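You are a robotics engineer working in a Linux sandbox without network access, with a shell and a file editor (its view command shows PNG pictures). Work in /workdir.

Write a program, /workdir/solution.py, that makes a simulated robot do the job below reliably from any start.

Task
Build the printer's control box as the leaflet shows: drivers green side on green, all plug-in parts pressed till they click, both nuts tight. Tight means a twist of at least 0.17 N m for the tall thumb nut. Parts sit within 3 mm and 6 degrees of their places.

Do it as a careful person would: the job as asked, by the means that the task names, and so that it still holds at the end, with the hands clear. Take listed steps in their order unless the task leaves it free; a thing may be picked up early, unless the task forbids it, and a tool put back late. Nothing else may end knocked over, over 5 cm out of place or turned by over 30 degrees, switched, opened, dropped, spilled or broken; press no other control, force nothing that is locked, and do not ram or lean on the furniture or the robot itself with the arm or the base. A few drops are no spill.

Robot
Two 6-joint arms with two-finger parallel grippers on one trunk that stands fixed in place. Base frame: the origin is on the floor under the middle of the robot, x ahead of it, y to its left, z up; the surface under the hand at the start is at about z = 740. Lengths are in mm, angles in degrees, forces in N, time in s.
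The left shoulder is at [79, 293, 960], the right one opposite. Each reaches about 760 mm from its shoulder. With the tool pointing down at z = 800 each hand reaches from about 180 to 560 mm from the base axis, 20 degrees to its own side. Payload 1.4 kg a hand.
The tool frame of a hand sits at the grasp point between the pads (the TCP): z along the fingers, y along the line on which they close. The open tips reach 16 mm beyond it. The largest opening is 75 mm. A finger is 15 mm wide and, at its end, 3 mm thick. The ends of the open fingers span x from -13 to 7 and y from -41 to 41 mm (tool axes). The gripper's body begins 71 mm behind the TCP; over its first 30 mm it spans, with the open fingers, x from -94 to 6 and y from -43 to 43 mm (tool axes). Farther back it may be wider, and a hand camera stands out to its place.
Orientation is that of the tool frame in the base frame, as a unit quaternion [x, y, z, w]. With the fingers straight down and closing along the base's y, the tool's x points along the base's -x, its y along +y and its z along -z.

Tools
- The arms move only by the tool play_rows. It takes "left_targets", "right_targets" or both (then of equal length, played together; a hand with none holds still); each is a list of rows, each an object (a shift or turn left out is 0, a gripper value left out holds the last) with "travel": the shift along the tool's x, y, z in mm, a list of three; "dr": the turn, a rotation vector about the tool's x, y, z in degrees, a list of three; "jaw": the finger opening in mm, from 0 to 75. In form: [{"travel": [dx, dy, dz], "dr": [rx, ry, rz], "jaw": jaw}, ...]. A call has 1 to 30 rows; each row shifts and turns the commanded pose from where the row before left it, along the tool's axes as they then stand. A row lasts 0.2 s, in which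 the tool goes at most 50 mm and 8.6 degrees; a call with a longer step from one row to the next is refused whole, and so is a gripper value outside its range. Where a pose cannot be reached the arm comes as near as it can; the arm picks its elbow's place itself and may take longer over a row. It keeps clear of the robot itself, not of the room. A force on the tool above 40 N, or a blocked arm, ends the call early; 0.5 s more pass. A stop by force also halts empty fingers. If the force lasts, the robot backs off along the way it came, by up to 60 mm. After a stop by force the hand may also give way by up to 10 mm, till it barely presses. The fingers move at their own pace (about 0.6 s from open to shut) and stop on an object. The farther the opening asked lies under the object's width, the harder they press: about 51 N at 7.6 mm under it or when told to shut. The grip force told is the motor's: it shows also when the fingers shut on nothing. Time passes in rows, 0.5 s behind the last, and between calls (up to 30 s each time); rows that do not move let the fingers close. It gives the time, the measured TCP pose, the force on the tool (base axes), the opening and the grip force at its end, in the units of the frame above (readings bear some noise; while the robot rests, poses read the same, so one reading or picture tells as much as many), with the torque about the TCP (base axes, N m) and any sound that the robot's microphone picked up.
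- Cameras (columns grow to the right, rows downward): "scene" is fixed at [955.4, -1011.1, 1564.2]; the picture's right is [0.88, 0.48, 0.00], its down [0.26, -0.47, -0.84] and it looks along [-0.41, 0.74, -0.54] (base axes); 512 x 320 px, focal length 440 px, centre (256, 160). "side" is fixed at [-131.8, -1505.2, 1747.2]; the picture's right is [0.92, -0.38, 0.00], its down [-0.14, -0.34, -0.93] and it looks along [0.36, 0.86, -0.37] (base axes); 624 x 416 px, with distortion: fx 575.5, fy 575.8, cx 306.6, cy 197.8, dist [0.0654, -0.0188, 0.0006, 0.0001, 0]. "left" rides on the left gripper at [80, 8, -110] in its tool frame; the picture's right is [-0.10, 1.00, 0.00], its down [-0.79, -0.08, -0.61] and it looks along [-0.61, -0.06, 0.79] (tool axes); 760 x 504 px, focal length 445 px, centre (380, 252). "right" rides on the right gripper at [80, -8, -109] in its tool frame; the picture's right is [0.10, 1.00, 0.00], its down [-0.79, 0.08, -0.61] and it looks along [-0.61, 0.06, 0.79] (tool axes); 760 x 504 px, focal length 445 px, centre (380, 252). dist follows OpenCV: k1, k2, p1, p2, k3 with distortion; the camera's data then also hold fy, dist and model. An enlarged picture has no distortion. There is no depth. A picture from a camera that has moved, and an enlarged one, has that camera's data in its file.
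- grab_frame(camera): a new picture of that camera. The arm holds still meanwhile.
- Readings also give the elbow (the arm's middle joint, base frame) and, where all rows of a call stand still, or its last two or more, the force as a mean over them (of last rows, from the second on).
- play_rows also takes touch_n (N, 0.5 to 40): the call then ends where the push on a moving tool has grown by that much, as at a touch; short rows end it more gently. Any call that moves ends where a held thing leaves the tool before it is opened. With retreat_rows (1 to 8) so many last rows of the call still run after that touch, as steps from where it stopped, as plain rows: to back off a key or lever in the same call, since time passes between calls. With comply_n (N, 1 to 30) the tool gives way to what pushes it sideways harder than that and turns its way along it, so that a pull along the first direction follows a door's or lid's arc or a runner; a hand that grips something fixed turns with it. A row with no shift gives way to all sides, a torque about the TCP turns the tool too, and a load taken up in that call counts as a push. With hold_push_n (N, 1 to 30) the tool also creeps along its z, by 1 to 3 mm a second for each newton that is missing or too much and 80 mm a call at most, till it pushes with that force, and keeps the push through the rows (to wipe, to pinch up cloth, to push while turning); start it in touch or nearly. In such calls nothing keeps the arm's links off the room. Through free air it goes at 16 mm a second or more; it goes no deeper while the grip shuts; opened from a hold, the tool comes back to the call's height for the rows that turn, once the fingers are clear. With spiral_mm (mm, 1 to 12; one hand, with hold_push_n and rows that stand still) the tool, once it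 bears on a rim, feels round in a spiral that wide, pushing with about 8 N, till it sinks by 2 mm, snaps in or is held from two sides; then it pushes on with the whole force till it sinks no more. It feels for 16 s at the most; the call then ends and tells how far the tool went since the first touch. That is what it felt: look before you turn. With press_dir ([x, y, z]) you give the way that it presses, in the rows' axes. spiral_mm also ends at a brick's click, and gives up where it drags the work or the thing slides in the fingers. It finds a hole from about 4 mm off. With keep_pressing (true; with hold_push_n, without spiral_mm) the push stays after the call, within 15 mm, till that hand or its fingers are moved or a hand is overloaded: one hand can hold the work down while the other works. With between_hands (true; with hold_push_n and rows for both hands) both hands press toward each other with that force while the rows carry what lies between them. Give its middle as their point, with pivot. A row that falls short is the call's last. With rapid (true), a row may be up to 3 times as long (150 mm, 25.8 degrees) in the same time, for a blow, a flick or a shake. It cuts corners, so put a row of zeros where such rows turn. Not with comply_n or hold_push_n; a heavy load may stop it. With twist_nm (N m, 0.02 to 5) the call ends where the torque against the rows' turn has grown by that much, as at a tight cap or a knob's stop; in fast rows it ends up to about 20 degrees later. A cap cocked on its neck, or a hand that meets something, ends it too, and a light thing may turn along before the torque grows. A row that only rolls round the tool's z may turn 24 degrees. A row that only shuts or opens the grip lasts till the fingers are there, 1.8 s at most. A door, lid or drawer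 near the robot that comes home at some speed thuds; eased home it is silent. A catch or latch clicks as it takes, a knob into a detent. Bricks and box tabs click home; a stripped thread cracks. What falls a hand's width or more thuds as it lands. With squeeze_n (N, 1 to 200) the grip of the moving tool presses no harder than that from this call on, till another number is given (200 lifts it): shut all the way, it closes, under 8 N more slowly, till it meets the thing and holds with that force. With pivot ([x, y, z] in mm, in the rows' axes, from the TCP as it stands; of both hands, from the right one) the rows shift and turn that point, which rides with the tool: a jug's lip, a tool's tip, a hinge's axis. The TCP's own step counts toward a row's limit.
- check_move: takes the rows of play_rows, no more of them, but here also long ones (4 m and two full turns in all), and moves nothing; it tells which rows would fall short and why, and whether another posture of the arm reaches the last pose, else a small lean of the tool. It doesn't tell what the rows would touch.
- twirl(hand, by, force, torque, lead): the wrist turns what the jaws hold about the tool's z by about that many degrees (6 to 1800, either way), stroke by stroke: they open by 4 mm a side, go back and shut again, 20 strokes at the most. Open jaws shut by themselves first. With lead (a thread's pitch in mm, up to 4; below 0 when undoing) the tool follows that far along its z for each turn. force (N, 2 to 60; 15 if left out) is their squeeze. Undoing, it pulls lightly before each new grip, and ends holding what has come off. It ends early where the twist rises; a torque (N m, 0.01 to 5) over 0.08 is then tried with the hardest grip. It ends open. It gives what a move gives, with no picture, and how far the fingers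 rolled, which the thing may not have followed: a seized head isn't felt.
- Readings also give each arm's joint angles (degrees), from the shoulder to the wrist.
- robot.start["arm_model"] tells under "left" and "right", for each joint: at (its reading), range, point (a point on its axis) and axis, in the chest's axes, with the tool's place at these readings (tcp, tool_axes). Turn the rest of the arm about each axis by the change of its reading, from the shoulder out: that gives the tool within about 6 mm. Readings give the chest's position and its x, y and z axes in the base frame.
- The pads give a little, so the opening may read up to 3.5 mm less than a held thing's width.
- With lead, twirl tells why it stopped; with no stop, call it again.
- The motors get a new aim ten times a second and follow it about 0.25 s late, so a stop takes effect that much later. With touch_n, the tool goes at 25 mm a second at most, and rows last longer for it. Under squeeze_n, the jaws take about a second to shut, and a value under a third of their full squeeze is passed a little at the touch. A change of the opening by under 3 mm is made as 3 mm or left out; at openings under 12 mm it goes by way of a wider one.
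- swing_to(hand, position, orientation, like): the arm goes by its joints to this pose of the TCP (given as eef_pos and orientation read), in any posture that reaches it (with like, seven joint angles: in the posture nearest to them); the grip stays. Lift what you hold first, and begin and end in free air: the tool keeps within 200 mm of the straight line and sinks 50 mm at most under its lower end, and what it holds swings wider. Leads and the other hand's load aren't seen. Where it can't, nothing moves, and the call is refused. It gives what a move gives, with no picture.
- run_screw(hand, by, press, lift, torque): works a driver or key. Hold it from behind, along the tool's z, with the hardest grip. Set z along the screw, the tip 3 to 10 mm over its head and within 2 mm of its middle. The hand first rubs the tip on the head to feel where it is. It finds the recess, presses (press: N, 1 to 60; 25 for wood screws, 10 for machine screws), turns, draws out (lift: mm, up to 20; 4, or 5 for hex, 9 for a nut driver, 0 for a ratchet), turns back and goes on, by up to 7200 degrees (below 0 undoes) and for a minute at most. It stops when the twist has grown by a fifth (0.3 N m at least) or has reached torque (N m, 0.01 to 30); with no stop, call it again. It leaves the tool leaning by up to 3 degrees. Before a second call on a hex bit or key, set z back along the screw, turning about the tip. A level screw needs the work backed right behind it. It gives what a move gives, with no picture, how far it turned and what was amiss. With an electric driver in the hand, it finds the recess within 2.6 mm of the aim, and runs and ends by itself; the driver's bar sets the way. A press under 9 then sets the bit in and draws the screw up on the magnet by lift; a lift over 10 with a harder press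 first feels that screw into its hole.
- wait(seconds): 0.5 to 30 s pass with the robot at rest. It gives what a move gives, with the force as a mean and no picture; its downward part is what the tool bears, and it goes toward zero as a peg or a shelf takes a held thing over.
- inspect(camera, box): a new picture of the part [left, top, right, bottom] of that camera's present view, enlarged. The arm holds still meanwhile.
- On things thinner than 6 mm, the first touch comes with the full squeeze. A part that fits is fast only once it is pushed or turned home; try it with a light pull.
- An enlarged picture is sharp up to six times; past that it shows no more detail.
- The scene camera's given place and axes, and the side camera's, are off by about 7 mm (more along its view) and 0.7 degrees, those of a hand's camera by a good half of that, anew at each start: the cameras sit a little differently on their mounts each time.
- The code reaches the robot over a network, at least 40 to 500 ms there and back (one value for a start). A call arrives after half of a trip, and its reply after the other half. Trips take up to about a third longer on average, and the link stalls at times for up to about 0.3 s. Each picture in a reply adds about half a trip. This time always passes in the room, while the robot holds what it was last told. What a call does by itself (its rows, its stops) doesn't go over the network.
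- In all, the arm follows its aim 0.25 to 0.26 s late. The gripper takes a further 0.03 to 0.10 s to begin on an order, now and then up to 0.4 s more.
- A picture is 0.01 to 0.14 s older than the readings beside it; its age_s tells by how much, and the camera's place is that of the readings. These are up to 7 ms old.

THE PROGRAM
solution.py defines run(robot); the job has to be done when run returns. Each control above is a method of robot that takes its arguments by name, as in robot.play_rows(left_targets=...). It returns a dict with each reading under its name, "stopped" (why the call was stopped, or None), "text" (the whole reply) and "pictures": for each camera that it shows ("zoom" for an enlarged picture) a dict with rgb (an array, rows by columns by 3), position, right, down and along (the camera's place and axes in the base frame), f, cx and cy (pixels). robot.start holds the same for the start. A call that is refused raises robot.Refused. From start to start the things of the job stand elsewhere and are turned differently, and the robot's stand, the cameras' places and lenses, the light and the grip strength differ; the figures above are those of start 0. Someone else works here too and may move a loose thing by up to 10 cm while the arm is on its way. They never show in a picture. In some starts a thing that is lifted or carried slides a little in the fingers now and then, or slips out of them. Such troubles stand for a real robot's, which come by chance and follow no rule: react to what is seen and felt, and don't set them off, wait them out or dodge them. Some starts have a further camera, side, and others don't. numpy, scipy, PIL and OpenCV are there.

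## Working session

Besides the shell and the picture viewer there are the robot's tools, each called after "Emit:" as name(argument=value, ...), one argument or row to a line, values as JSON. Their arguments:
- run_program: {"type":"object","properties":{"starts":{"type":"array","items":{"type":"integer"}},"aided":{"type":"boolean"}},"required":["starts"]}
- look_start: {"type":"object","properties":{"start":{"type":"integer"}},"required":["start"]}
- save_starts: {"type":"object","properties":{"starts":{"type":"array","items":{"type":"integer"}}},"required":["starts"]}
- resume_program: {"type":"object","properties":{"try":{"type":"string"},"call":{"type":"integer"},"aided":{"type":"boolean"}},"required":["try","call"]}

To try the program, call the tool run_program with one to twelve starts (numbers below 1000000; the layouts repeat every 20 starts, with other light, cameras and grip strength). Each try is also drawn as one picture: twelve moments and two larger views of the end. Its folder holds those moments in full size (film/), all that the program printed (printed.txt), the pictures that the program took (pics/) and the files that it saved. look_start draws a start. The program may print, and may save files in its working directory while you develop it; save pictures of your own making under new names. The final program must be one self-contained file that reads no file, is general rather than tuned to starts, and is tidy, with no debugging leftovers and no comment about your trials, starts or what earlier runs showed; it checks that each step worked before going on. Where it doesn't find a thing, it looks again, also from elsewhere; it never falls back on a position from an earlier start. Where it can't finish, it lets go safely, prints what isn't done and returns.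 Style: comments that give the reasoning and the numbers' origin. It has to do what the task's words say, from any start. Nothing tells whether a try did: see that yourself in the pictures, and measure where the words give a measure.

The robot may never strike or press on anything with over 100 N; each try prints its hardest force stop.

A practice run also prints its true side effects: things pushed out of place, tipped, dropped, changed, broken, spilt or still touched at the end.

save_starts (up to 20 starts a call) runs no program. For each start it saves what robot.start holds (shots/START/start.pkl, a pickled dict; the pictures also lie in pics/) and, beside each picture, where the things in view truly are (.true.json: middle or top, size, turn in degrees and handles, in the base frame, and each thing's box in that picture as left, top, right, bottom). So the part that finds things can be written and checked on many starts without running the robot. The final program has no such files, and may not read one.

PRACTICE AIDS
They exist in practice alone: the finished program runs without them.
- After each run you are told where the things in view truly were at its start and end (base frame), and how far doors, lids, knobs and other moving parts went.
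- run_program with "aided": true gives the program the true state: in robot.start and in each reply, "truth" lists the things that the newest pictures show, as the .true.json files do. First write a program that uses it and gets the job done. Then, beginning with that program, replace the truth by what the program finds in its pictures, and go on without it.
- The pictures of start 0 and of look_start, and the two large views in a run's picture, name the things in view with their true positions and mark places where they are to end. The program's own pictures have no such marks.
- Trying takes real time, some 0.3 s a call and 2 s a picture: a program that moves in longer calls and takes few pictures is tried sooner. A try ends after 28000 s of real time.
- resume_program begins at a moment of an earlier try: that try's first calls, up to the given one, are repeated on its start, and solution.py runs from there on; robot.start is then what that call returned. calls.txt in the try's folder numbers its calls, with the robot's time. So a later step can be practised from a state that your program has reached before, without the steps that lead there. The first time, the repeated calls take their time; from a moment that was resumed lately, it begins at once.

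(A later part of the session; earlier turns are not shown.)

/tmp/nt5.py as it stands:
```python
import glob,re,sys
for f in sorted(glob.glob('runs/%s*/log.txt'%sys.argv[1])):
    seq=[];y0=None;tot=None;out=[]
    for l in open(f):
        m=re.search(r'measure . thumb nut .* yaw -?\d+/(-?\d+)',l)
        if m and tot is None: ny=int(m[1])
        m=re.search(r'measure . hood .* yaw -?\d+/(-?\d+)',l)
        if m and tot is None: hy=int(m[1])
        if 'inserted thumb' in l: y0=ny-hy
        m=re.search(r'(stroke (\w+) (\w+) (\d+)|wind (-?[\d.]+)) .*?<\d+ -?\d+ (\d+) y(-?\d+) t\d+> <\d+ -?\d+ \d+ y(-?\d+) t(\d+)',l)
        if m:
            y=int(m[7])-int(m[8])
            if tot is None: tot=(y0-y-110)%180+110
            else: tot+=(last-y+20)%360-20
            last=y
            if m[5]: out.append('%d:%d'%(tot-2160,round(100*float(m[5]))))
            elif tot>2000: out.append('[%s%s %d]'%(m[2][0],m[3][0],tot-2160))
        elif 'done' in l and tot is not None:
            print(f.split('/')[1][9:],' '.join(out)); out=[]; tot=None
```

```bash
cd /workdir && ls runs | tail -30; ls runs/042_start509 runs/042_start509/film; cat /tmp/h.py; cat ex/r6.py | head -120; cat devtail.py | head -120
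```

```text
031_start413
031_start415
032_start409
033_start1013
034_start1013
035_start1013
036_start0
037_start1013
038_start500
038_start502
038_start504
038_start508
038_start509
038_start511
038_start512
038_start513
038_start514
038_start516
038_start518
038_start519
039_start509
040_start509
041_start508
041_start509
041_start514
042_start502
042_start508
042_start509
042_start514
042_start516
runs/042_start509:
calls.txt
ck
film
film.png
fits
fits.pkl
log.txt
pics
printed.txt
solution.py

runs/042_start509/film:
00_0s.png
01_36s.png
02_77s.png
03_105s.png
04_168s.png
05_219s.png
06_303s.png
07_378s.png
08_524s.png
09_650s.png
10_846s.png
11_904s.png
import glob,re,sys
for f in sorted(glob.glob('runs/%s*/log.txt'%sys.argv[1])):
    print(f.split('/')[1],end=''); tot=None; saved=[]
    for l in open(f):
        m=re.search(r'measure . thumb nut .* yaw -?\d+/(-?\d+)',l)
        if m and tot is None: ny=int(m[1])
        m=re.search(r'measure . hood .* yaw -?\d+/(-?\d+)',l)
        if m and tot is None: hy=int(m[1])
        if 'inserted thumb' in l: y0=ny-hy; print('\n  ',end='')
        if 'PHASE' in l: tot,last=saved.pop(0); print('\n  again ',end='')
        m=re.search(r' (stroke|hard|wind) (\S+) (.*?)<\d+ -?\d+ (\d+) y(-?\d+) t\d+> <\d+ -?\d+ \d+ y(-?\d+) t(\d+)>(.*)',l)
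        if m:
            y=int(m[5])-int(m[6])
            if tot is None: tot=(y0-y-110)%180+110
            else: tot+=(last-y+40)%360-40
            last=y
            q=re.search(r'Tq \[(.*?)\]',m[3]); q=q[1].split()[2].strip('.') if q else m[2]
            if tot>2100: print('%s%d:%s%s%s'%(m[2][0] if m[1]=='hard' else m[1][0],tot-2160,q,'t'+m[7] if m[7]!='0' else '',m[8].strip()[-60:]),end=' ')
        elif ' done ' in l and tot is not None: saved.append((tot,last)); tot=None
        elif 'TROUBLE' in l and tot is not None: print('{%s}'%l[20:70].strip(),end=' ')
    print()
class Cut(BaseException): pass
_call1 = Bench.call
def _call2(self, control, **a):
    if _tm.time() - _D['t0'] > 2700: raise Cut
    return _call1(self, control, **a)
Bench.call = _call2
def fast(hand, path):
    poses = [hand.reading] + [hand.arm.forward(hand.arm.nearest(T)) for T in path]
    steps = [inv(a) @ b for a, b in zip(poses, poses[1:])]
    return hand.play([{'travel': s[:3, 3].tolist(), 'dr': turn_of(s).tolist()} for s in steps] + [{}], rapid=True)['stopped']
def screw_down(hand, nut, hood, seat, grasp, stroke):
    opening = 40
    close_in(hand, hood, Grasp(grasp, opening - 2 * PLAY, 6))
    from_stud = shift(-(hood.T @ seat)[:3, 3]) @ hood.T @ grasp
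    down = getattr(nut, 'down', False)
    todo = list('NNN' if down else 'NNNNRRDD')
    for turned in range(stroke, 14 * 360, stroke):
        hand.shut(200 if down else 14)
        start = hand.T; stud = hood.T @ seat
        if not down:
            down = hand.follow(circling(start, stud, stroke)[1:], twist_nm=0.1) and turned > 1900 or turned > 2300
            L('stroke', '%.0f' % gap(start, hand.T)[1], tru('nut', nut), tru('case'))
        else:
            what, nut.down, note, w = todo.pop(0), True, '', hand.opening
            way = circling(start, stud, min(stroke, 74))
            try:
                if what == 'R': note = fast(hand, [way[3], way[6], way[8], way[-1]])
                else: hand.follow(way[1:])
            except Trouble as e: note = str(e)
            L('hard', what, '%.0f' % gap(start, hand.T)[1], 'w', w, hand.opening, hand.read('grasp_force'), 'F', np.array(hand.read('contact_force')), 'Tq', np.array(hand.read('ft_torque')) * 100, tru('nut', nut), tru('case'), hand.bench.heard[-30:], note or '')
        hand.set_jaws(opening)
        if not todo: return
        back = circling(shift((hood.T @ seat)[:3, 3]) @ from_stud, hood.T @ seat, gap(start, hand.T)[1])[::-1]
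        hand.follow([shift(14 * Z) @ T for T in [hand.T] + back])
        hand.measure(hood, 8, (4, 2))
        hand.settle(shift((hood.T @ seat)[:3, 3] - 3 * Z * (down and todo[0] == 'D')) @ from_stud, 1.5, tries=3)
def print(*a): pass
def run(robot):
    _D['robot'] = robot
    job = Job(robot); job.done = 7; Job.TRIES = 6
    for k in (DRIVER, TERMINAL, FUSE): del WANTED[k]
    try:
        job.prepare(); job.build(); job.done = 9; L('PHASE'); job.attempt(job.install, *STEPS[8])
    except (Cut, Trouble): pass


# ======================= development harness (never part of the final program) =======================
import builtins as _bi, pickle as _pk, time as _tm, os as _os, sys as _sys, traceback as _tb
np.set_printoptions(precision=1, suppress=True, linewidth=200)
_D = dict(n=0, log=None, bench=None, fits=[], t0=_tm.time(), truth={}, base=0)
def L(*a):
    if _D['log'] is None: _D['log'] = open('log.txt', 'w')
    b = _D['bench']
    _bi.print('%4d %6.0f' % (_D['n'], b.readings.get('time_s', 0) if b else 0), *a, file=_D['log'], flush=True)
KINDS = {k.name: k for k in (DRIVER, TERMINAL, FUSE, NUT, CARD, HOOD, CASE)}
_TN = {'motor driver': 'motor driver', 'terminal block': 'terminal block', 'fuse': 'flat fuse', 'thumb nut': 'tall thumb nut', 'card': 'controller card', 'hood': 'fan hood', 'case': 'controller case'}
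_call0 = Bench.call
def _call(self, control, **a):
    _D['bench'] = self; _D['n'] += 1
    r = _call0(self, control, **a)
    if r.get('truth') and control in ('grab_frame', 'inspect'): _D['truth'] = r['truth']
    if control in ('grab_frame', 'inspect'): _D['k'] = _D.get('k', -1) + 1
    else:
        ex = [l for l in r['text'].split('\n') if l and not l.startswith(('time_s', 'left_', 'right_', 'chest', 'left joints', 'right joints', 'truth', 'head pan'))]
        h = a.get('hand') or ('left' if 'left_targets' in a else 'right')
        rows = a.get(h + '_targets', [])
        L('   .', control if control != 'play_rows' else '', h[0], len(rows), 'd', np.sum([x.get('travel', [0, 0, 0]) for x in rows] + [[0, 0, 0]], 0), [x['jaw'] for x in rows if 'jaw' in x] or '',
          {k: v for k, v in a.items() if 'targets' not in k and k != 'hand'} or '', 'at', np.array(r[h + '_eef_pos']), 'F', np.array(r[h + '_contact_force']), 'w', r[h + '_grip_width'], r['stopped'] or '', ' | '.join(ex)[:300])
    return r
Bench.call = _call
_view0 = View.__init__
def _view(self, picture, white):
    _view0(self, picture, white); self.n = _D['n']; self.rgb = picture['rgb']; self.meta = dict(n=_D['n'], k=_D['k'], f=picture['f'], cx=picture['cx'], cy=picture['cy'], white=white)
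View.__init__ = _view
def _sname(sh):
    for k in KINDS.values():
        if sh in k.looks: return k.name
    return ('fingers', round(2 * (np.abs(sh.corners[:, 1]).min() + .2)))
def _draw(tag, shape, F, view, blockers):
    im = view.rgb.copy()
    o = Outline(shape, F.T, view, blockers, 3000)
    for u in view.pixel(carry(F.T, o.points)): cv2.circle(im, (int((u[0] - .5) * 16), int((u[1] - .5) * 16)), 18, (255, 0, 255), -1, cv2.LINE_AA, 4)
    cv2.putText(im, '%d %s q%.2f a%.2f n%d' % (view.n, tag, F.quality, F.agreement, F.count), (5, 24), 0, .8, (255, 255, 0), 2, cv2.LINE_AA)
    _os.makedirs('fits', exist_ok=True); cv2.imwrite('fits/%04d_%s.jpg' % (view.n, tag.replace(' ', '_')), im[..., ::-1], [1, 85])
def _terr(kind, T):
    ts = [t for t in _D['truth'] if t['name'] == _TN[kind.name]]
    if not ts: return ''
    m = carry(T, kind.shape.middle); t = min(ts, key=lambda t: norm(m - t['centre']))
    return 'vs truth %s yaw %.0f/%.0f tilt %.0f/%.0f' % (m - t['centre'], heading(T[:3, 0]), t['yaw'], angle(T[:3, 2], Z), t['tilt'])
def _keep(fn, rec):
    with open('fits.pkl', 'ab') as f: _pk.dump((fn, rec), f)
_track0, _rec0, _case0, _meas0, _ident0 = track, recognise, recognise_case, Hand.measure, identify
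def track(shape, T, views, blockers, reach, doubt):
    F = _track0(shape, T, views, blockers, reach, doubt)
    nut = shape in NUT.looks[1:]
    if nut and F.score <= _D['F'].score: return F
    _D['F'] = F
    _keep('track', dict(shape=_sname(shape), T=T, views=[v.meta for v in views], blockers=[(_sname(s), P) for s, P in blockers], reach=reach, doubt=doubt, out=F.T, q=F.quality, a=F.agreement))
    _draw(str(_sname(shape)), shape, F, views[0], blockers); return F
def recognise(kind, view, place, up, blockers):
    F = _rec0(kind, view, place, up, blockers); _D['F'] = F
    _keep('recognise', dict(shape=kind.name, views=[view.meta], place=place, up=up, blockers=[(_sname(s), P) for s, P in blockers], out=F.T, q=F.quality, a=F.agreement))
    _draw('new ' + kind.name, kind.shape, F, view, blockers); return F
def recognise_case(view, back, blockers):
    F = _case0(view, back, blockers); _D['F'] = F
    _keep('case', dict(shape='case', views=[view.meta], back=back, blockers=[(_sname(s), P) for s, P in blockers], out=F.T, q=F.quality, a=F.agreement))
    _draw('new case', CASE.shape, F, view, blockers); return F
def _meas(self, part, *a, **k):
    T0 = part.T; ok = _meas0(self, part, *a, **k); F = _D['F']; P = self.eye @ F.T; m = part.kind.shape.middle
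    L('measure', self.name[0], part.kind.name, 'OK' if ok else 'BAD', 'q%.2f a%.2f n%d' % (F.quality, F.agreement, F.count), 'moved(tool)', self.T[:3, :3].T @ (carry(P, m) - carry(T0, m)), self.T[:3, :3].T @ turn_of(P @ inv(T0)), _terr(part.kind, P), 'v%.2f' % part.votes if part.kind.handed else '')
    return ok
Hand.measure = _meas
def identify(hand, kind, place, *a, **k):
    p = _ident0(hand, kind, place, *a, **k); F = _D['F']; P = hand.eye @ F.T
    L('identify', hand.name[0], kind.name, 'OK' if p[0] else 'BAD', place, 'q%.2f a%.2f n%d' % (F.quality, F.agreement, F.count), 'low %.0f' % (carry(P, kind.bulk.corners)[:, 2].min() - TABLE), _terr(kind, P)); return p
_cal0 = calibrate
def calibrate(s):
    r = _cal0(s); L('calibrate', r, [(a.offsets, a.foot_shift) for a in dict.fromkeys(a for a, _, _ in s)]); return r
class _P(_pk.Pickler):
    def persistent_id(self, o):
        if isinstance(o, Kind): return ('kind', o.name)
        if o is _D['robot']: return ('robot', 0)
        if isinstance(o, type) and o.__name__ in ('Bench', 'Hand', 'Arm', 'Part', 'Grasp', 'Job'): return ('cls', o.__name__)
def _plain(o, memo):
    if id(o) in memo: return ('ref', memo[id(o)])
    if isinstance(o, Kind): return ('kind', o.name)
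    if o is _D['robot']: return ('robot',)
    if type(o).__name__ in ('Bench', 'Hand', 'Arm', 'Part', 'Grasp', 'Job'):
        memo[id(o)] = k = len(memo); return ('obj', k, type(o).__name__, {a: _plain(v, memo) for a, v in o.__dict__.items() if a != 'readings'})
    if isinstance(o, (list, tuple)): return ('list', isinstance(o, tuple), [_plain(v, memo) for v in o])
    if isinstance(o, dict): return ('dict', [(_plain(k, memo), _plain(v, memo)) for k, v in o.items()])
    return ('val', o)
def _rich(p, memo):
    t = p[0]
    if t == 'ref': return memo[p[1]]
    if t == 'kind': return KINDS[p[1]]
    if t == 'robot': return _D['robot']
    if t == 'obj':
        memo[p[1]] = o = object.__new__(globals()[p[2]])
        for a, v in p[3].items(): o.__dict__[a] = _rich(v, memo)
        return o
    if t == 'list': return (tuple if p[1] else list)(_rich(v, memo) for v in p[2])
    if t == 'dict': return {_rich(k, memo): _rich(v, memo) for k, v in p[1]}
    return p[1]
def checkpoint(o, tag=''):
    _os.makedirs('ck', exist_ok=True); b = _D['bench']
    _pk.dump((_D['n'], _plain(o, {}), {k: v for k, v in b.readings.items() if k not in ('pictures', 'truth')}), open('ck/%d.pkl' % _D['n'], 'wb')); L('== checkpoint', _D['n'], tag)
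def restore(path):
    n, p, r = _pk.load(open(path, 'rb')); o = _rich(p, {}); b = o if isinstance(o, Bench) else o.bench
    b.readings = dict(r); b.readings.update(_D['robot'].start if _D['robot'] else {}); _D['n'] = n; _D['bench'] = b; return o
_print0 = _bi.print
def desc(g): return 'w%.0f pad%s a%+.0f'%(g.width,carry(g.T,[1,0,12]),angle(g.T[:3,2],-Z)*np.sign(g.T[2,0]+1e-6))
def off(hand, base, seat):
    D = inv(base.T @ seat) @ hand.load.T; return 'off %s %s' % (D[:3, 3], turn_of(D))
def peek(cam, at, half=60, tag='peek'):
    """a zoom of the scene camera, for the record only"""
    p = _D['robot'].start['pictures'].get(cam) or _D.get('scene'); d = np.array(at) - p['position']
    u = np.array([d @ p['right'], d @ p['down']]) / (d @ p['along']) * p['f'] + [p['cx'], p['cy']]
    _D['bench'].call('inspect', camera=cam, box=[float(v) for v in (u[0] - half, u[1] - half * .625, u[0] + half, u[1] + half * .625)])
def tru(name, near=None):
    ts = [t for t in _D['bench'].readings.get('truth', []) if name in t['name'] and (near is None or norm(near.middle - t['centre']) < 40)]
    return ' '.join('<%d %d %d y%d t%d>' % (*t['centre'], t['yaw'], t['tilt']) for t in ts)
def extra(*a): pass
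```

```bash
cd /workdir && for r in $(ls runs | grep '^042' | grep -v png); do echo == $r; python /tmp/h.py $r 2>&1 | cut -c1-250 | head -24; done
```

```text
== 042_start502
042_start502
  s-17:139 s-15:9 N28:55 N30:53 N31:40 N32:26 R55:34 R107:53 D110:57 D111:45 
  s-23:139 s-3:20 N55:42 N104:50 N107:56 N108:58 R111:53 R114:40 D115:32 D117:27 
  again N110:53 N111:58 N110:59 
== 042_start508
042_start508
  s-23:139 s-8:11 N27:24 N28:27 N29:37 N31:45 R32:45 R32:18 D34:44 D36:53 
  s-19:139 s1:30 N68:42 N104:21 N109:32 N111:36 R116:51 R117:45 D119:56 D120:59 
== 042_start509
042_start509
  s-16:139 s-14:7 N31:64 N92:55 N114:63 N117:55 R123:33 R125:42 D127:52 D129:63 
== 042_start514
042_start514
  s-19:139 s-10:10 N24:33 N24:-1 N27:41 N28:44 R28:1 R28:3 D96:35 D153:45 
  s-31:139t1 s-6:26t1 N34:37t1 N35:41t1 N37:48t1 N51:20t2 R94:48t2 R94:55t2 D95:54t2 D95:3t3ng left the tool; the commanded pose is now the measured one 
  again N147:44 N147:33 N148:29 
== 042_start516
042_start516
  s-16:139 s-9:6 N29:31 N30:39 N31:24 N32:35 R33:22 R33:27 D34:31 D35:37 
  s-27:139 s-8:29t1 N37:23t1 N39:32t1 N40:44 N41:4t1ng left the tool; the commanded pose is now the measured one R41:49t1 R43:58t1 D44:54 D44:34t1 
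  again N104:37 N142:38 N174:32 
```

```bash
cd /workdir && awk '$1>=407 && $1<=431' runs/042_start509/log.txt | cut -c1-250; grep -n "stroke\| hard " runs/042_start509/log.txt | tail -2 | cut -c1-250; grep -h "TROUBLE" runs/038_*/log.txt | cut -c13- | sed 's/left\|right/H/' | cut -c1-90 | sort | uniq -c | sort -rn | head -40
```

```text
 407    752    .  l 2 d [-0.9  0.2  0.5]   at [421.7 127.7 829. ] F [-0.9 -0.5  0. ] w 22.2  
 407    752 aim 4.4 0.3 off [-0.1  0.3 14.3] [ 0.1 -0.2 -0.2]
 408    752 measure l thumb nut OK q0.52 a0.88 n174 moved(tool) [ 0. -0. -0.] [ 0.  0. -0.] vs truth [ 0.2  0.  -1.8] yaw 162/155 tilt 0/0 
 409    752 measure l hood OK q0.68 a0.93 n1151 moved(tool) [-0.4  0.2 -0.3] [-0.  0. -0.] vs truth [ 0.9 -0.6 -2.8] yaw 73/72 tilt 0/0 
 409    752 aim 4.4 0.6 off [ 0.1  0.6 13.9] [ 0.1 -0.2 -0.3]
 410    755    .  l 9 d [0 0 0]  {'hold_push_n': 4, 'press_dir': [0.4887800155116927, 0.18491677155179506, 0.8525842386739569]} at [425.1 126.2 822.7] F [-0.2 -0.2  1.8] w 0.0 stopped in row 5 (left hand): the held thing left the tool; the commanded 
 410    755 TROUBLE the thumb nut slipped in the left hand
 411    759    .  l 14 d [  39.9   49.4 -175.8]   at [380.2 241.9 975.5] F [-1.4 -0.3  0.1] w 0.0  
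 412    760    .  l 1 d [0 0 0] [75.0]  at [380.4 242.8 975.1] F [ 0.6 -0.4  0.3] w 75.0  
 414    760 identify l thumb nut OK [445.6 111.8 753.9] q0.65 a0.94 n182 low 24 vs truth [-2.5  5.8 -2.1] yaw 0/118 tilt 1/0
 414    760 pick thumb nut 0.0 left [441.5 119.8 784.9] w24 pad[ 0. -0. 34.] a+0
 415    767    .  l 21 d [-57.6 -94.7 123.1]   at [441.6 118.1 859.8] F [1.2 0.1 0.2] w 75.0  
 416    768    .  l 1 d [0 0 0] [32.0]  at [442.1 116.7 859.9] F [-0.3  0.2 -0.9] w 32.4  
 417    769    .  l 2 d [-0.2 -0.3  1.7]   at [441.9 117.2 858.5] F [0.8 0.4 1.3] w 32.4  
 419    773    .  l 3 d [ 3.5 -2.4 21. ]   at [442.4 112.6 838. ] F [0.5 0.3 1.2] w 32.4  
 420    773 measure l thumb nut OK q0.49 a0.91 n143 moved(tool) [ 0.7 -0.2  0.5] [-0.1 -0.1  0. ] vs truth [-2.8 -1.  -2.3] yaw 150/118 tilt 1/0 
 421    776    .  l 2 d [ 0.8  0.2 15.8]   at [442.4 110.  821.9] F [-2.7  0.4 -0.2] w 32.4  
 422    776    .  l 2 d [-0.5  1.  -0.4]   at [442.4 110.4 821.9] F [ 0.2  0.3 -0.1] w 32.4  
 423    776 measure l thumb nut OK q0.45 a0.91 n147 moved(tool) [-0.2  0.1 -0. ] [0.3 0.1 0. ] vs truth [-2.7 -0.7 -2.3] yaw 150/118 tilt 1/0 
 424    779    .  l 2 d [-0.7  1.1  4.6]   at [440.  111.6 815.9] F [ 0.9 -0.3 -0.8] w 32.4  
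 425    780    .  l 2 d [-0.6 -1.7 -1.4]   at [441.5 112.3 816.6] F [ 0.3 -0.4 -0.6] w 32.4  
 426    781    .  l 2 d [ 0.8 -0.8 -0.6]   at [442.6 110.8 817.6] F [ 0.  -0.2  0.6] w 32.4  
 427    782    .  l 2 d [-0.2  1.1  4.3]   at [442.  111.6 815.5] F [-0.7  0.2 -0.7] w 32.4  
 428    783    .  l 2 d [0.3 0.1 2.2]   at [441.8 110.2 813. ] F [ 0.1 -0.2  0.8] w 32.4  
 429    784    .  l 1 d [0 0 0] [0] {'squeeze_n': 200} at [441.7 110.4 812.9] F [-0.5 -0.1  3.2] w 22.4  
 430    786    .  l 4 d [  1.3  -0.9 -24.9]   at [442.7 112.3 833.2] F [ 0.9 -1.2 -0.6] w 0.0 stopped in row 4 (left hand): the held thing left the tool; the commanded pose is now the measured one stopped in row 4 (left hand): the held thing left the
 430    786 TROUBLE the thumb nut slipped in the left hand
 431    788    .  l 10 d [ 169.1   24.  -140.9]   at [316.2   5.6 980.8] F [ 1.1 -0.3 -1.1] w 0.0  
407: 369    696 hard D 70 w 22.2 22.4 60.0 F [1.1 1.7 1.1] Tq [ 7.  9. 52.] <378 -41 781 y19 t0> <398 43 754 y-106 t0>  
414: 375    706 hard D 69 w 22.0 22.2 60.0 F [1.7 0.  2.4] Tq [12.  3. 63.] <375 -40 781 y16 t0> <397 43 754 y-107 t0>  
     28 TROUBLE the fuse is turned otherwise than it seemed
     13 TROUBLE something is in the way beside the fuse
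      9 TROUBLE the fuse could not be turned in the hands
      7 TROUBLE the fuse is not where it was
      4 TROUBLE the fuse slipped in the H hand
      4 TROUBLE the case is not to be found again
      3 TROUBLE the thumb nut is turned otherwise than it seemed
      3 TROUBLE the thumb nut has turned in the H hand
      3 TROUBLE the hood does not find its place
      2 TROUBLE the terminal block is turned otherwise than it seemed
      2 TROUBLE the motor driver slipped in the H hand
      2 TROUBLE the motor driver is not where it was
      2 TROUBLE the H hand missed the fuse
      2 TROUBLE something is in the way beside the terminal block
      1 TROUBLE the terminal block is not where it was
      1 TROUBLE the terminal block has slid in the H hand
      1 TROUBLE the motor driver does not show in the H hand
      1 TROUBLE the hood slipped in the H hand
      1 TROUBLE the fuse does not click
      1 TROUBLE the card slipped in the H hand
      1 TROUBLE the card does not sit in its place
      1 TROUBLE the box is not where it was
      1 TROUBLE the H hand was stopped: stopped in row 3 (right hand): the force on the tool passe
      1 TROUBLE the H hand missed the thumb nut
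```

```bash
cd /workdir && cat ed.py && sed -n 1,200p src/30_shape.py | grep -n "def cast" -A22 && cat ex/j1.py && cat /tmp/t2.py | head -60; python /tmp/nt5.py 038 2>&1 | cut -c1-330 | head -40
```

```text
def sub(f, old, new, n=1):
    import glob
    p=glob.glob('/workdir/src/%s*'%f)[0];s=open(p).read()
    assert s.count(old)>=1,('missing',old)
    assert n!=1 or s.count(old)==1,('many',old)
    open(p,'w').write(s.replace(old,new))
def between(f, start, end, new):
    import glob
    p=glob.glob('/workdir/src/%s*'%f)[0];s=open(p).read()
    a=s.index(start);b=s.index(end,a+1) if end else len(s)
    open(p,'w').write(s[:a]+new+s[b:])
69:    def cast(self, origin, rays):
70-        """For each ray the distance (in ray lengths) to the first face and its number, -1 for none."""
71-        slope = self.planes[:, :3] @ np.asarray(rays, np.float32).T
72-        slope[slope == 0] = 1e-9
73-        t = -(self.planes @ np.float32([*origin, 1]))[:, None] / slope
74-        entry = np.where(slope < 0, t, -np.inf)
75-        near = np.maximum.reduceat(entry, self.first)
76-        far = np.minimum.reduceat(np.where(slope > 0, t, np.inf), self.first)
77-        near[(near > far) | (near <= 0)] = np.inf
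78-        solid, depth = near.argmin(0), near.min(0)
79-        face = np.where(self.owner[:, None] == solid, entry, -np.inf).argmax(0)
80-        return depth, np.where(np.isfinite(depth), face, -1)
81-
82-    def clearance(self, points):
83-        """How far each point lies outside the shape (a lower bound; below 0 inside)."""
84-        height = self.planes[:, :3] @ np.float32(points).T + self.planes[:, 3:]
85-        return np.maximum.reduceat(height, self.first).min(0)
86-
87-    def edges(self, eye, pixel):
88-        """The edge points that show from eye: their numbers, the colours on both sides, and which
89-        side is the brighter (+1 the second, -1 the first, 0 not known).
90-
91-        The sides are told by two rays, 1.5 pixels (of this angle, in radians) either way. The light
class Late(BaseException): pass
class TooLate(BaseException): pass
REAL, PER = 11500, 900
_call1 = Bench.call
def _call2(self, control, **a):
    if _tm.time() - _D['t0'] > REAL and not _D.get('over'): _D['over'] = True; raise TooLate
    if self.readings['time_s'] > _D.get('limit', 1e9): _D['limit'] = 1e9; raise Late
    return _call1(self, control, **a)
Bench.call = _call2
_att = Job.attempt
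def _att2(self, step, *a):
    _D['limit'] = self.bench.readings['time_s'] + PER
    try: return _att(self, step, *a)
    except (Late, Exception) as e:
        L('SKIP', repr(e), _tb.format_exc() if not isinstance(e, (Late, Trouble)) else ''); _print0('SKIP', self.done, repr(e)[:80])
        if step.__name__ != 'install' or not a[0].small: raise TooLate
        _D['limit'] = 1e9; self.clear_hands(); b = self.bench
        for p in b.built: p.lost = False
        b.parts = [p for p in b.parts if not p.lost]
    finally: _D['limit'] = 1e9
Job.attempt = _att2
def print(*a):
    if str(a[0]).startswith('Trouble'): _D['tr'] = _D.get('tr', 0) + 1
    else: _print0(*a)
_run0 = run
def run(robot):
    _D['robot'] = robot
    try: _run0(robot)
    except TooLate: _print0('cut')
    except Exception as e: L('CRASH', _tb.format_exc()); _print0('CRASH', repr(e)[:100])
    _print0('troubles', _D.get('tr', 0), 'real', round(_tm.time() - _D['t0']), 'cpu', round(_tm.process_time()))
import sys; sys.path.insert(0,'/workdir')
exec(open('/workdir/one.py').read())
import time, traceback
from fake import Fake
def prep(n):
    j=load_ck('028_start200',n); b=j.bench; b.lookouts=[]
    for p in b.parts: p.vouched=False; p.surprises=0
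    f=Fake(globals(),0); f.r.update({k:v for k,v in b.readings.items()}); f.r.update(text='',stopped=None); b.robot=f
    return j,b
def tr(name,fn):
    t=time.time()
    try: r=fn(); print(name,'->',r,'%.1fs'%(time.time()-t))
    except Trouble as e: print(name,'Trouble',e,'%.1fs'%(time.time()-t))
    except Exception: print(name,'CRASH'); traceback.print_exc()
j,b=prep(214); h=b.hands[0]
card=j.built(CARD); card.lost=True
h.travel(h.viewpoints(card.middle,330)[0])
tr('identify built card',lambda:identify(h,CARD,card.middle))
tr('find_again',lambda:j.find_again(card))
j,b=prep(214); h=b.hands[1]
d=j.known(DRIVER)[0]
h.travel(h.viewpoints(d.middle,250)[0])
tr('first_look',lambda:first_look(h,d,8))
tr('pick_best terminal',lambda:j.pick_best(TERMINAL,j.built(CARD),STEPS[5][2]))
j,b=prep(589); h=[h for h in b.hands if h.load][0]
poses=meeting_poses(h)
i=np.argmin(pass_costs(FUSE,[h.hold],FUSE.grasps)[0])
tr('meeting',lambda:meeting(h,poses,inv(h.hold.T)@FUSE.grasps[i].T))
tr('check_load',lambda:check_load(h))
j,b=prep(622); h=[h for h in b.hands if h.load][0]; b.heard=''
tr('press_home',lambda:press_home(h,j.built(CARD),STEPS[6][2]))
j,b=prep(650); h=[h for h in b.hands if h.load][0]
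tr('insert hood',lambda:insert(h,j.built(CASE),HOOD_SEAT))
j,b=prep(668); hd=j.built(HOOD); hd.lost=True
h=b.hands[0]; h.travel(h.viewpoints(hd.middle,330)[0])
tr('identify built hood',lambda:identify(h,HOOD,hd.middle))
# with a perfect camera
Hand.measure=lambda *a,**k:True
first_look=lambda *a:True
j,b=prep(622); h=[h for h in b.hands if h.load][0]
tr('sits',lambda:sits(h,h.load,j.built(CARD),STEPS[6][2]))
j,b=prep(728)
def shut(s,squeeze=200): s.play([{'jaw':23}])
Hand.shut=shut
tr('fasten',lambda:j.fasten(NUT,j.built(HOOD),NUT_SEATS[0]))
j,b=prep(589); h=[h for h in b.hands if h.load][0]
tr('put_aside fuse',lambda:j.put_aside(h))
j,b=prep(589); tr('fetch fuse',lambda:j.fetch(FUSE,j.built(CARD),STEPS[6][2])[0].name)
j,b=prep(650); h=[h for h in b.hands if h.load][0]
tr('fetch hood',lambda:j.fetch(HOOD,j.built(CASE),HOOD_SEAT)[0].name)
tr('put_aside hood',lambda:j.put_aside(h))
j,b=prep(708); h=[h for h in b.hands if h.load][0]
tr('put_aside nut',lambda:j.put_aside(h))
import resource; print(resource.getrusage(0).ru_maxrss/1e3,'MB')
500 [FF -21] [FT 0] 6:8 13:14 22:11 28:16 35:20 42:19 49:22 56:27 63:29 70:36 76:37 [TT 76]
500 [FF -24] [FT 0] 6:8 14:9 21:12 28:15 32:16 36:19 41:24 48:25 55:33 62:34 69:33 76:36 81:35 86:39 88:33 89:26 89:21 90:28 91:34 [TT 91] 92:24 93:24 94:37 95:34 96:29 96:22 97:34 99:41 100:31 100:28 101:31 102:38 103:37 [TT 103]
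502 [FF -113] [FF -15] [FT 4] 10:9 18:14 24:14 31:17 38:22 45:22 52:25 58:31 66:31 71:32 77:30 84:37 90:37 [TT 90]
502 [FF -21] [FT -5] 0:11 8:18 15:20 22:31 27:40 28:31 29:21 29:34 32:43 33:41 [TT 33]
504 [FF -20] [FT -2] 5:6 13:13 20:16 28:15 35:20 42:23 48:27 54:30 60:30 68:31 74:40 82:41 [TT 82]
504 [FF -157] [FF -18] [FT -4] 3:6 11:13 18:14 25:14 33:22 40:24 47:30 54:29 61:35 68:31 75:40 76:33 75:23 76:20 77:32 80:33 81:25 81:21 81:22 [TT 81] 82:28 83:22 83:22 84:36 89:43 [TT 89]
508 [FF -22] [FT 0] 6:12 14:9 21:15 29:15 36:14 42:23 49:27 57:28 64:35 71:35 79:37 85:41 [TT 85]
508 [FF -123] [FF -24] [FT 1] 6:8 15:12 22:13 29:18 35:22 42:25 49:28 56:27 62:32 69:36 76:32 80:33 81:32 82:22 [TT 82] 82:26 82:24 83:39 89:45 [TT 89]
509 [FF -20] [FT 0] 7:8 14:22 21:13 29:12 36:17 42:24 49:21 54:26 61:25 68:32 75:36 81:38 [TT 81]
509 [FF -154] [FF -14] [FT -3] 4:11 11:12 18:14 24:32 31:41 38:50 [TT 38]
511 [FF -157] [FF -18] [FT -3] 4:12 11:13 19:15 26:13 33:16 40:22 48:24 55:24 60:30 61:24 61:14 62:28 67:36 74:34 79:33 84:34 85:29 86:22 86:21 [TT 86] 87:30 87:23 87:19 88:34 90:32 90:22 90:10 91:26 91:38 92:30 93:22 93:19 94:38 96:35 96:26 96:17 97:28 98:40 99:34 [TT 99]
511 [FF -32] [FT -11] -5:7 3:14 10:19 17:25 20:26 21:14 21:22 24:35 30:38 30:33 31:27 31:19 32:25 33:36 33:30 34:23 34:25 35:36 36:33 [TT 36] 36:14 38:30 41:38 42:33 42:18 42:15 43:38 44:33 45:28 45:19 45:31 46:39 47:30 47:20 47:24 48:40 49:30 49:20 49:18 [TT 49]
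512 [FF -157] [FF -19] [FT 4] 11:9 18:21 26:14 32:18 40:24 47:23 53:25 61:32 68:35 75:38 76:32 76:26 78:38 84:37 [TT 84]
512 [FF -156] [FF -16] [FT -2] 5:9 13:11 20:13 26:14 33:18 40:21 46:23 53:40 59:31 67:34 74:37 80:42 [TT 80]
514 [FF -158] [FF -20] [FT 3] 9:7 17:12 25:12 32:16 39:21 46:26 53:32 60:29 66:36 73:33 74:25 74:20 75:32 82:43 89:43 [TT 89]
514 [FF -158] [FF -19] [FT -13] -7:9 2:13 8:20 16:26 23:34 30:39 32:35 32:32 33:24 33:34 34:41 35:34 36:29 36:26 37:44 38:42 [TT 38]
516 [FF -23] [FT 1] 7:10 14:11 20:16 26:14 32:17 39:20 46:21 52:23 59:27 67:35 73:36 79:39 [TT 79]
516 [FF -154] [FF -16] [FT -10] -4:10 4:16 11:15 12:14 15:30 21:31 28:38 33:42 [TT 33]
518 [FF -155] [FF -18] [FT 5] 11:8 19:16 26:14 33:20 41:17 48:23 55:24 60:32 61:24 62:34 69:34 76:37 83:41 [TT 83]
518 [FF -120] [FF -21] [FT -6] -2:13 5:12 12:11 13:18 18:25 23:34 29:42 36:50 [TT 36]
519 [FF -158] [FF -20] [FT 2] 7:7 16:13 22:12 30:15 37:19 43:21 50:28 58:22 65:31 71:38 75:35 76:32 77:30 78:34 82:39 88:41 [TT 88]
519 [FF -158] [FF -18] [FT -2] 3:10 12:13 19:14 26:18 34:17 41:26 48:28 55:31 62:32 69:35 77:37 83:37 [TT 83]
```

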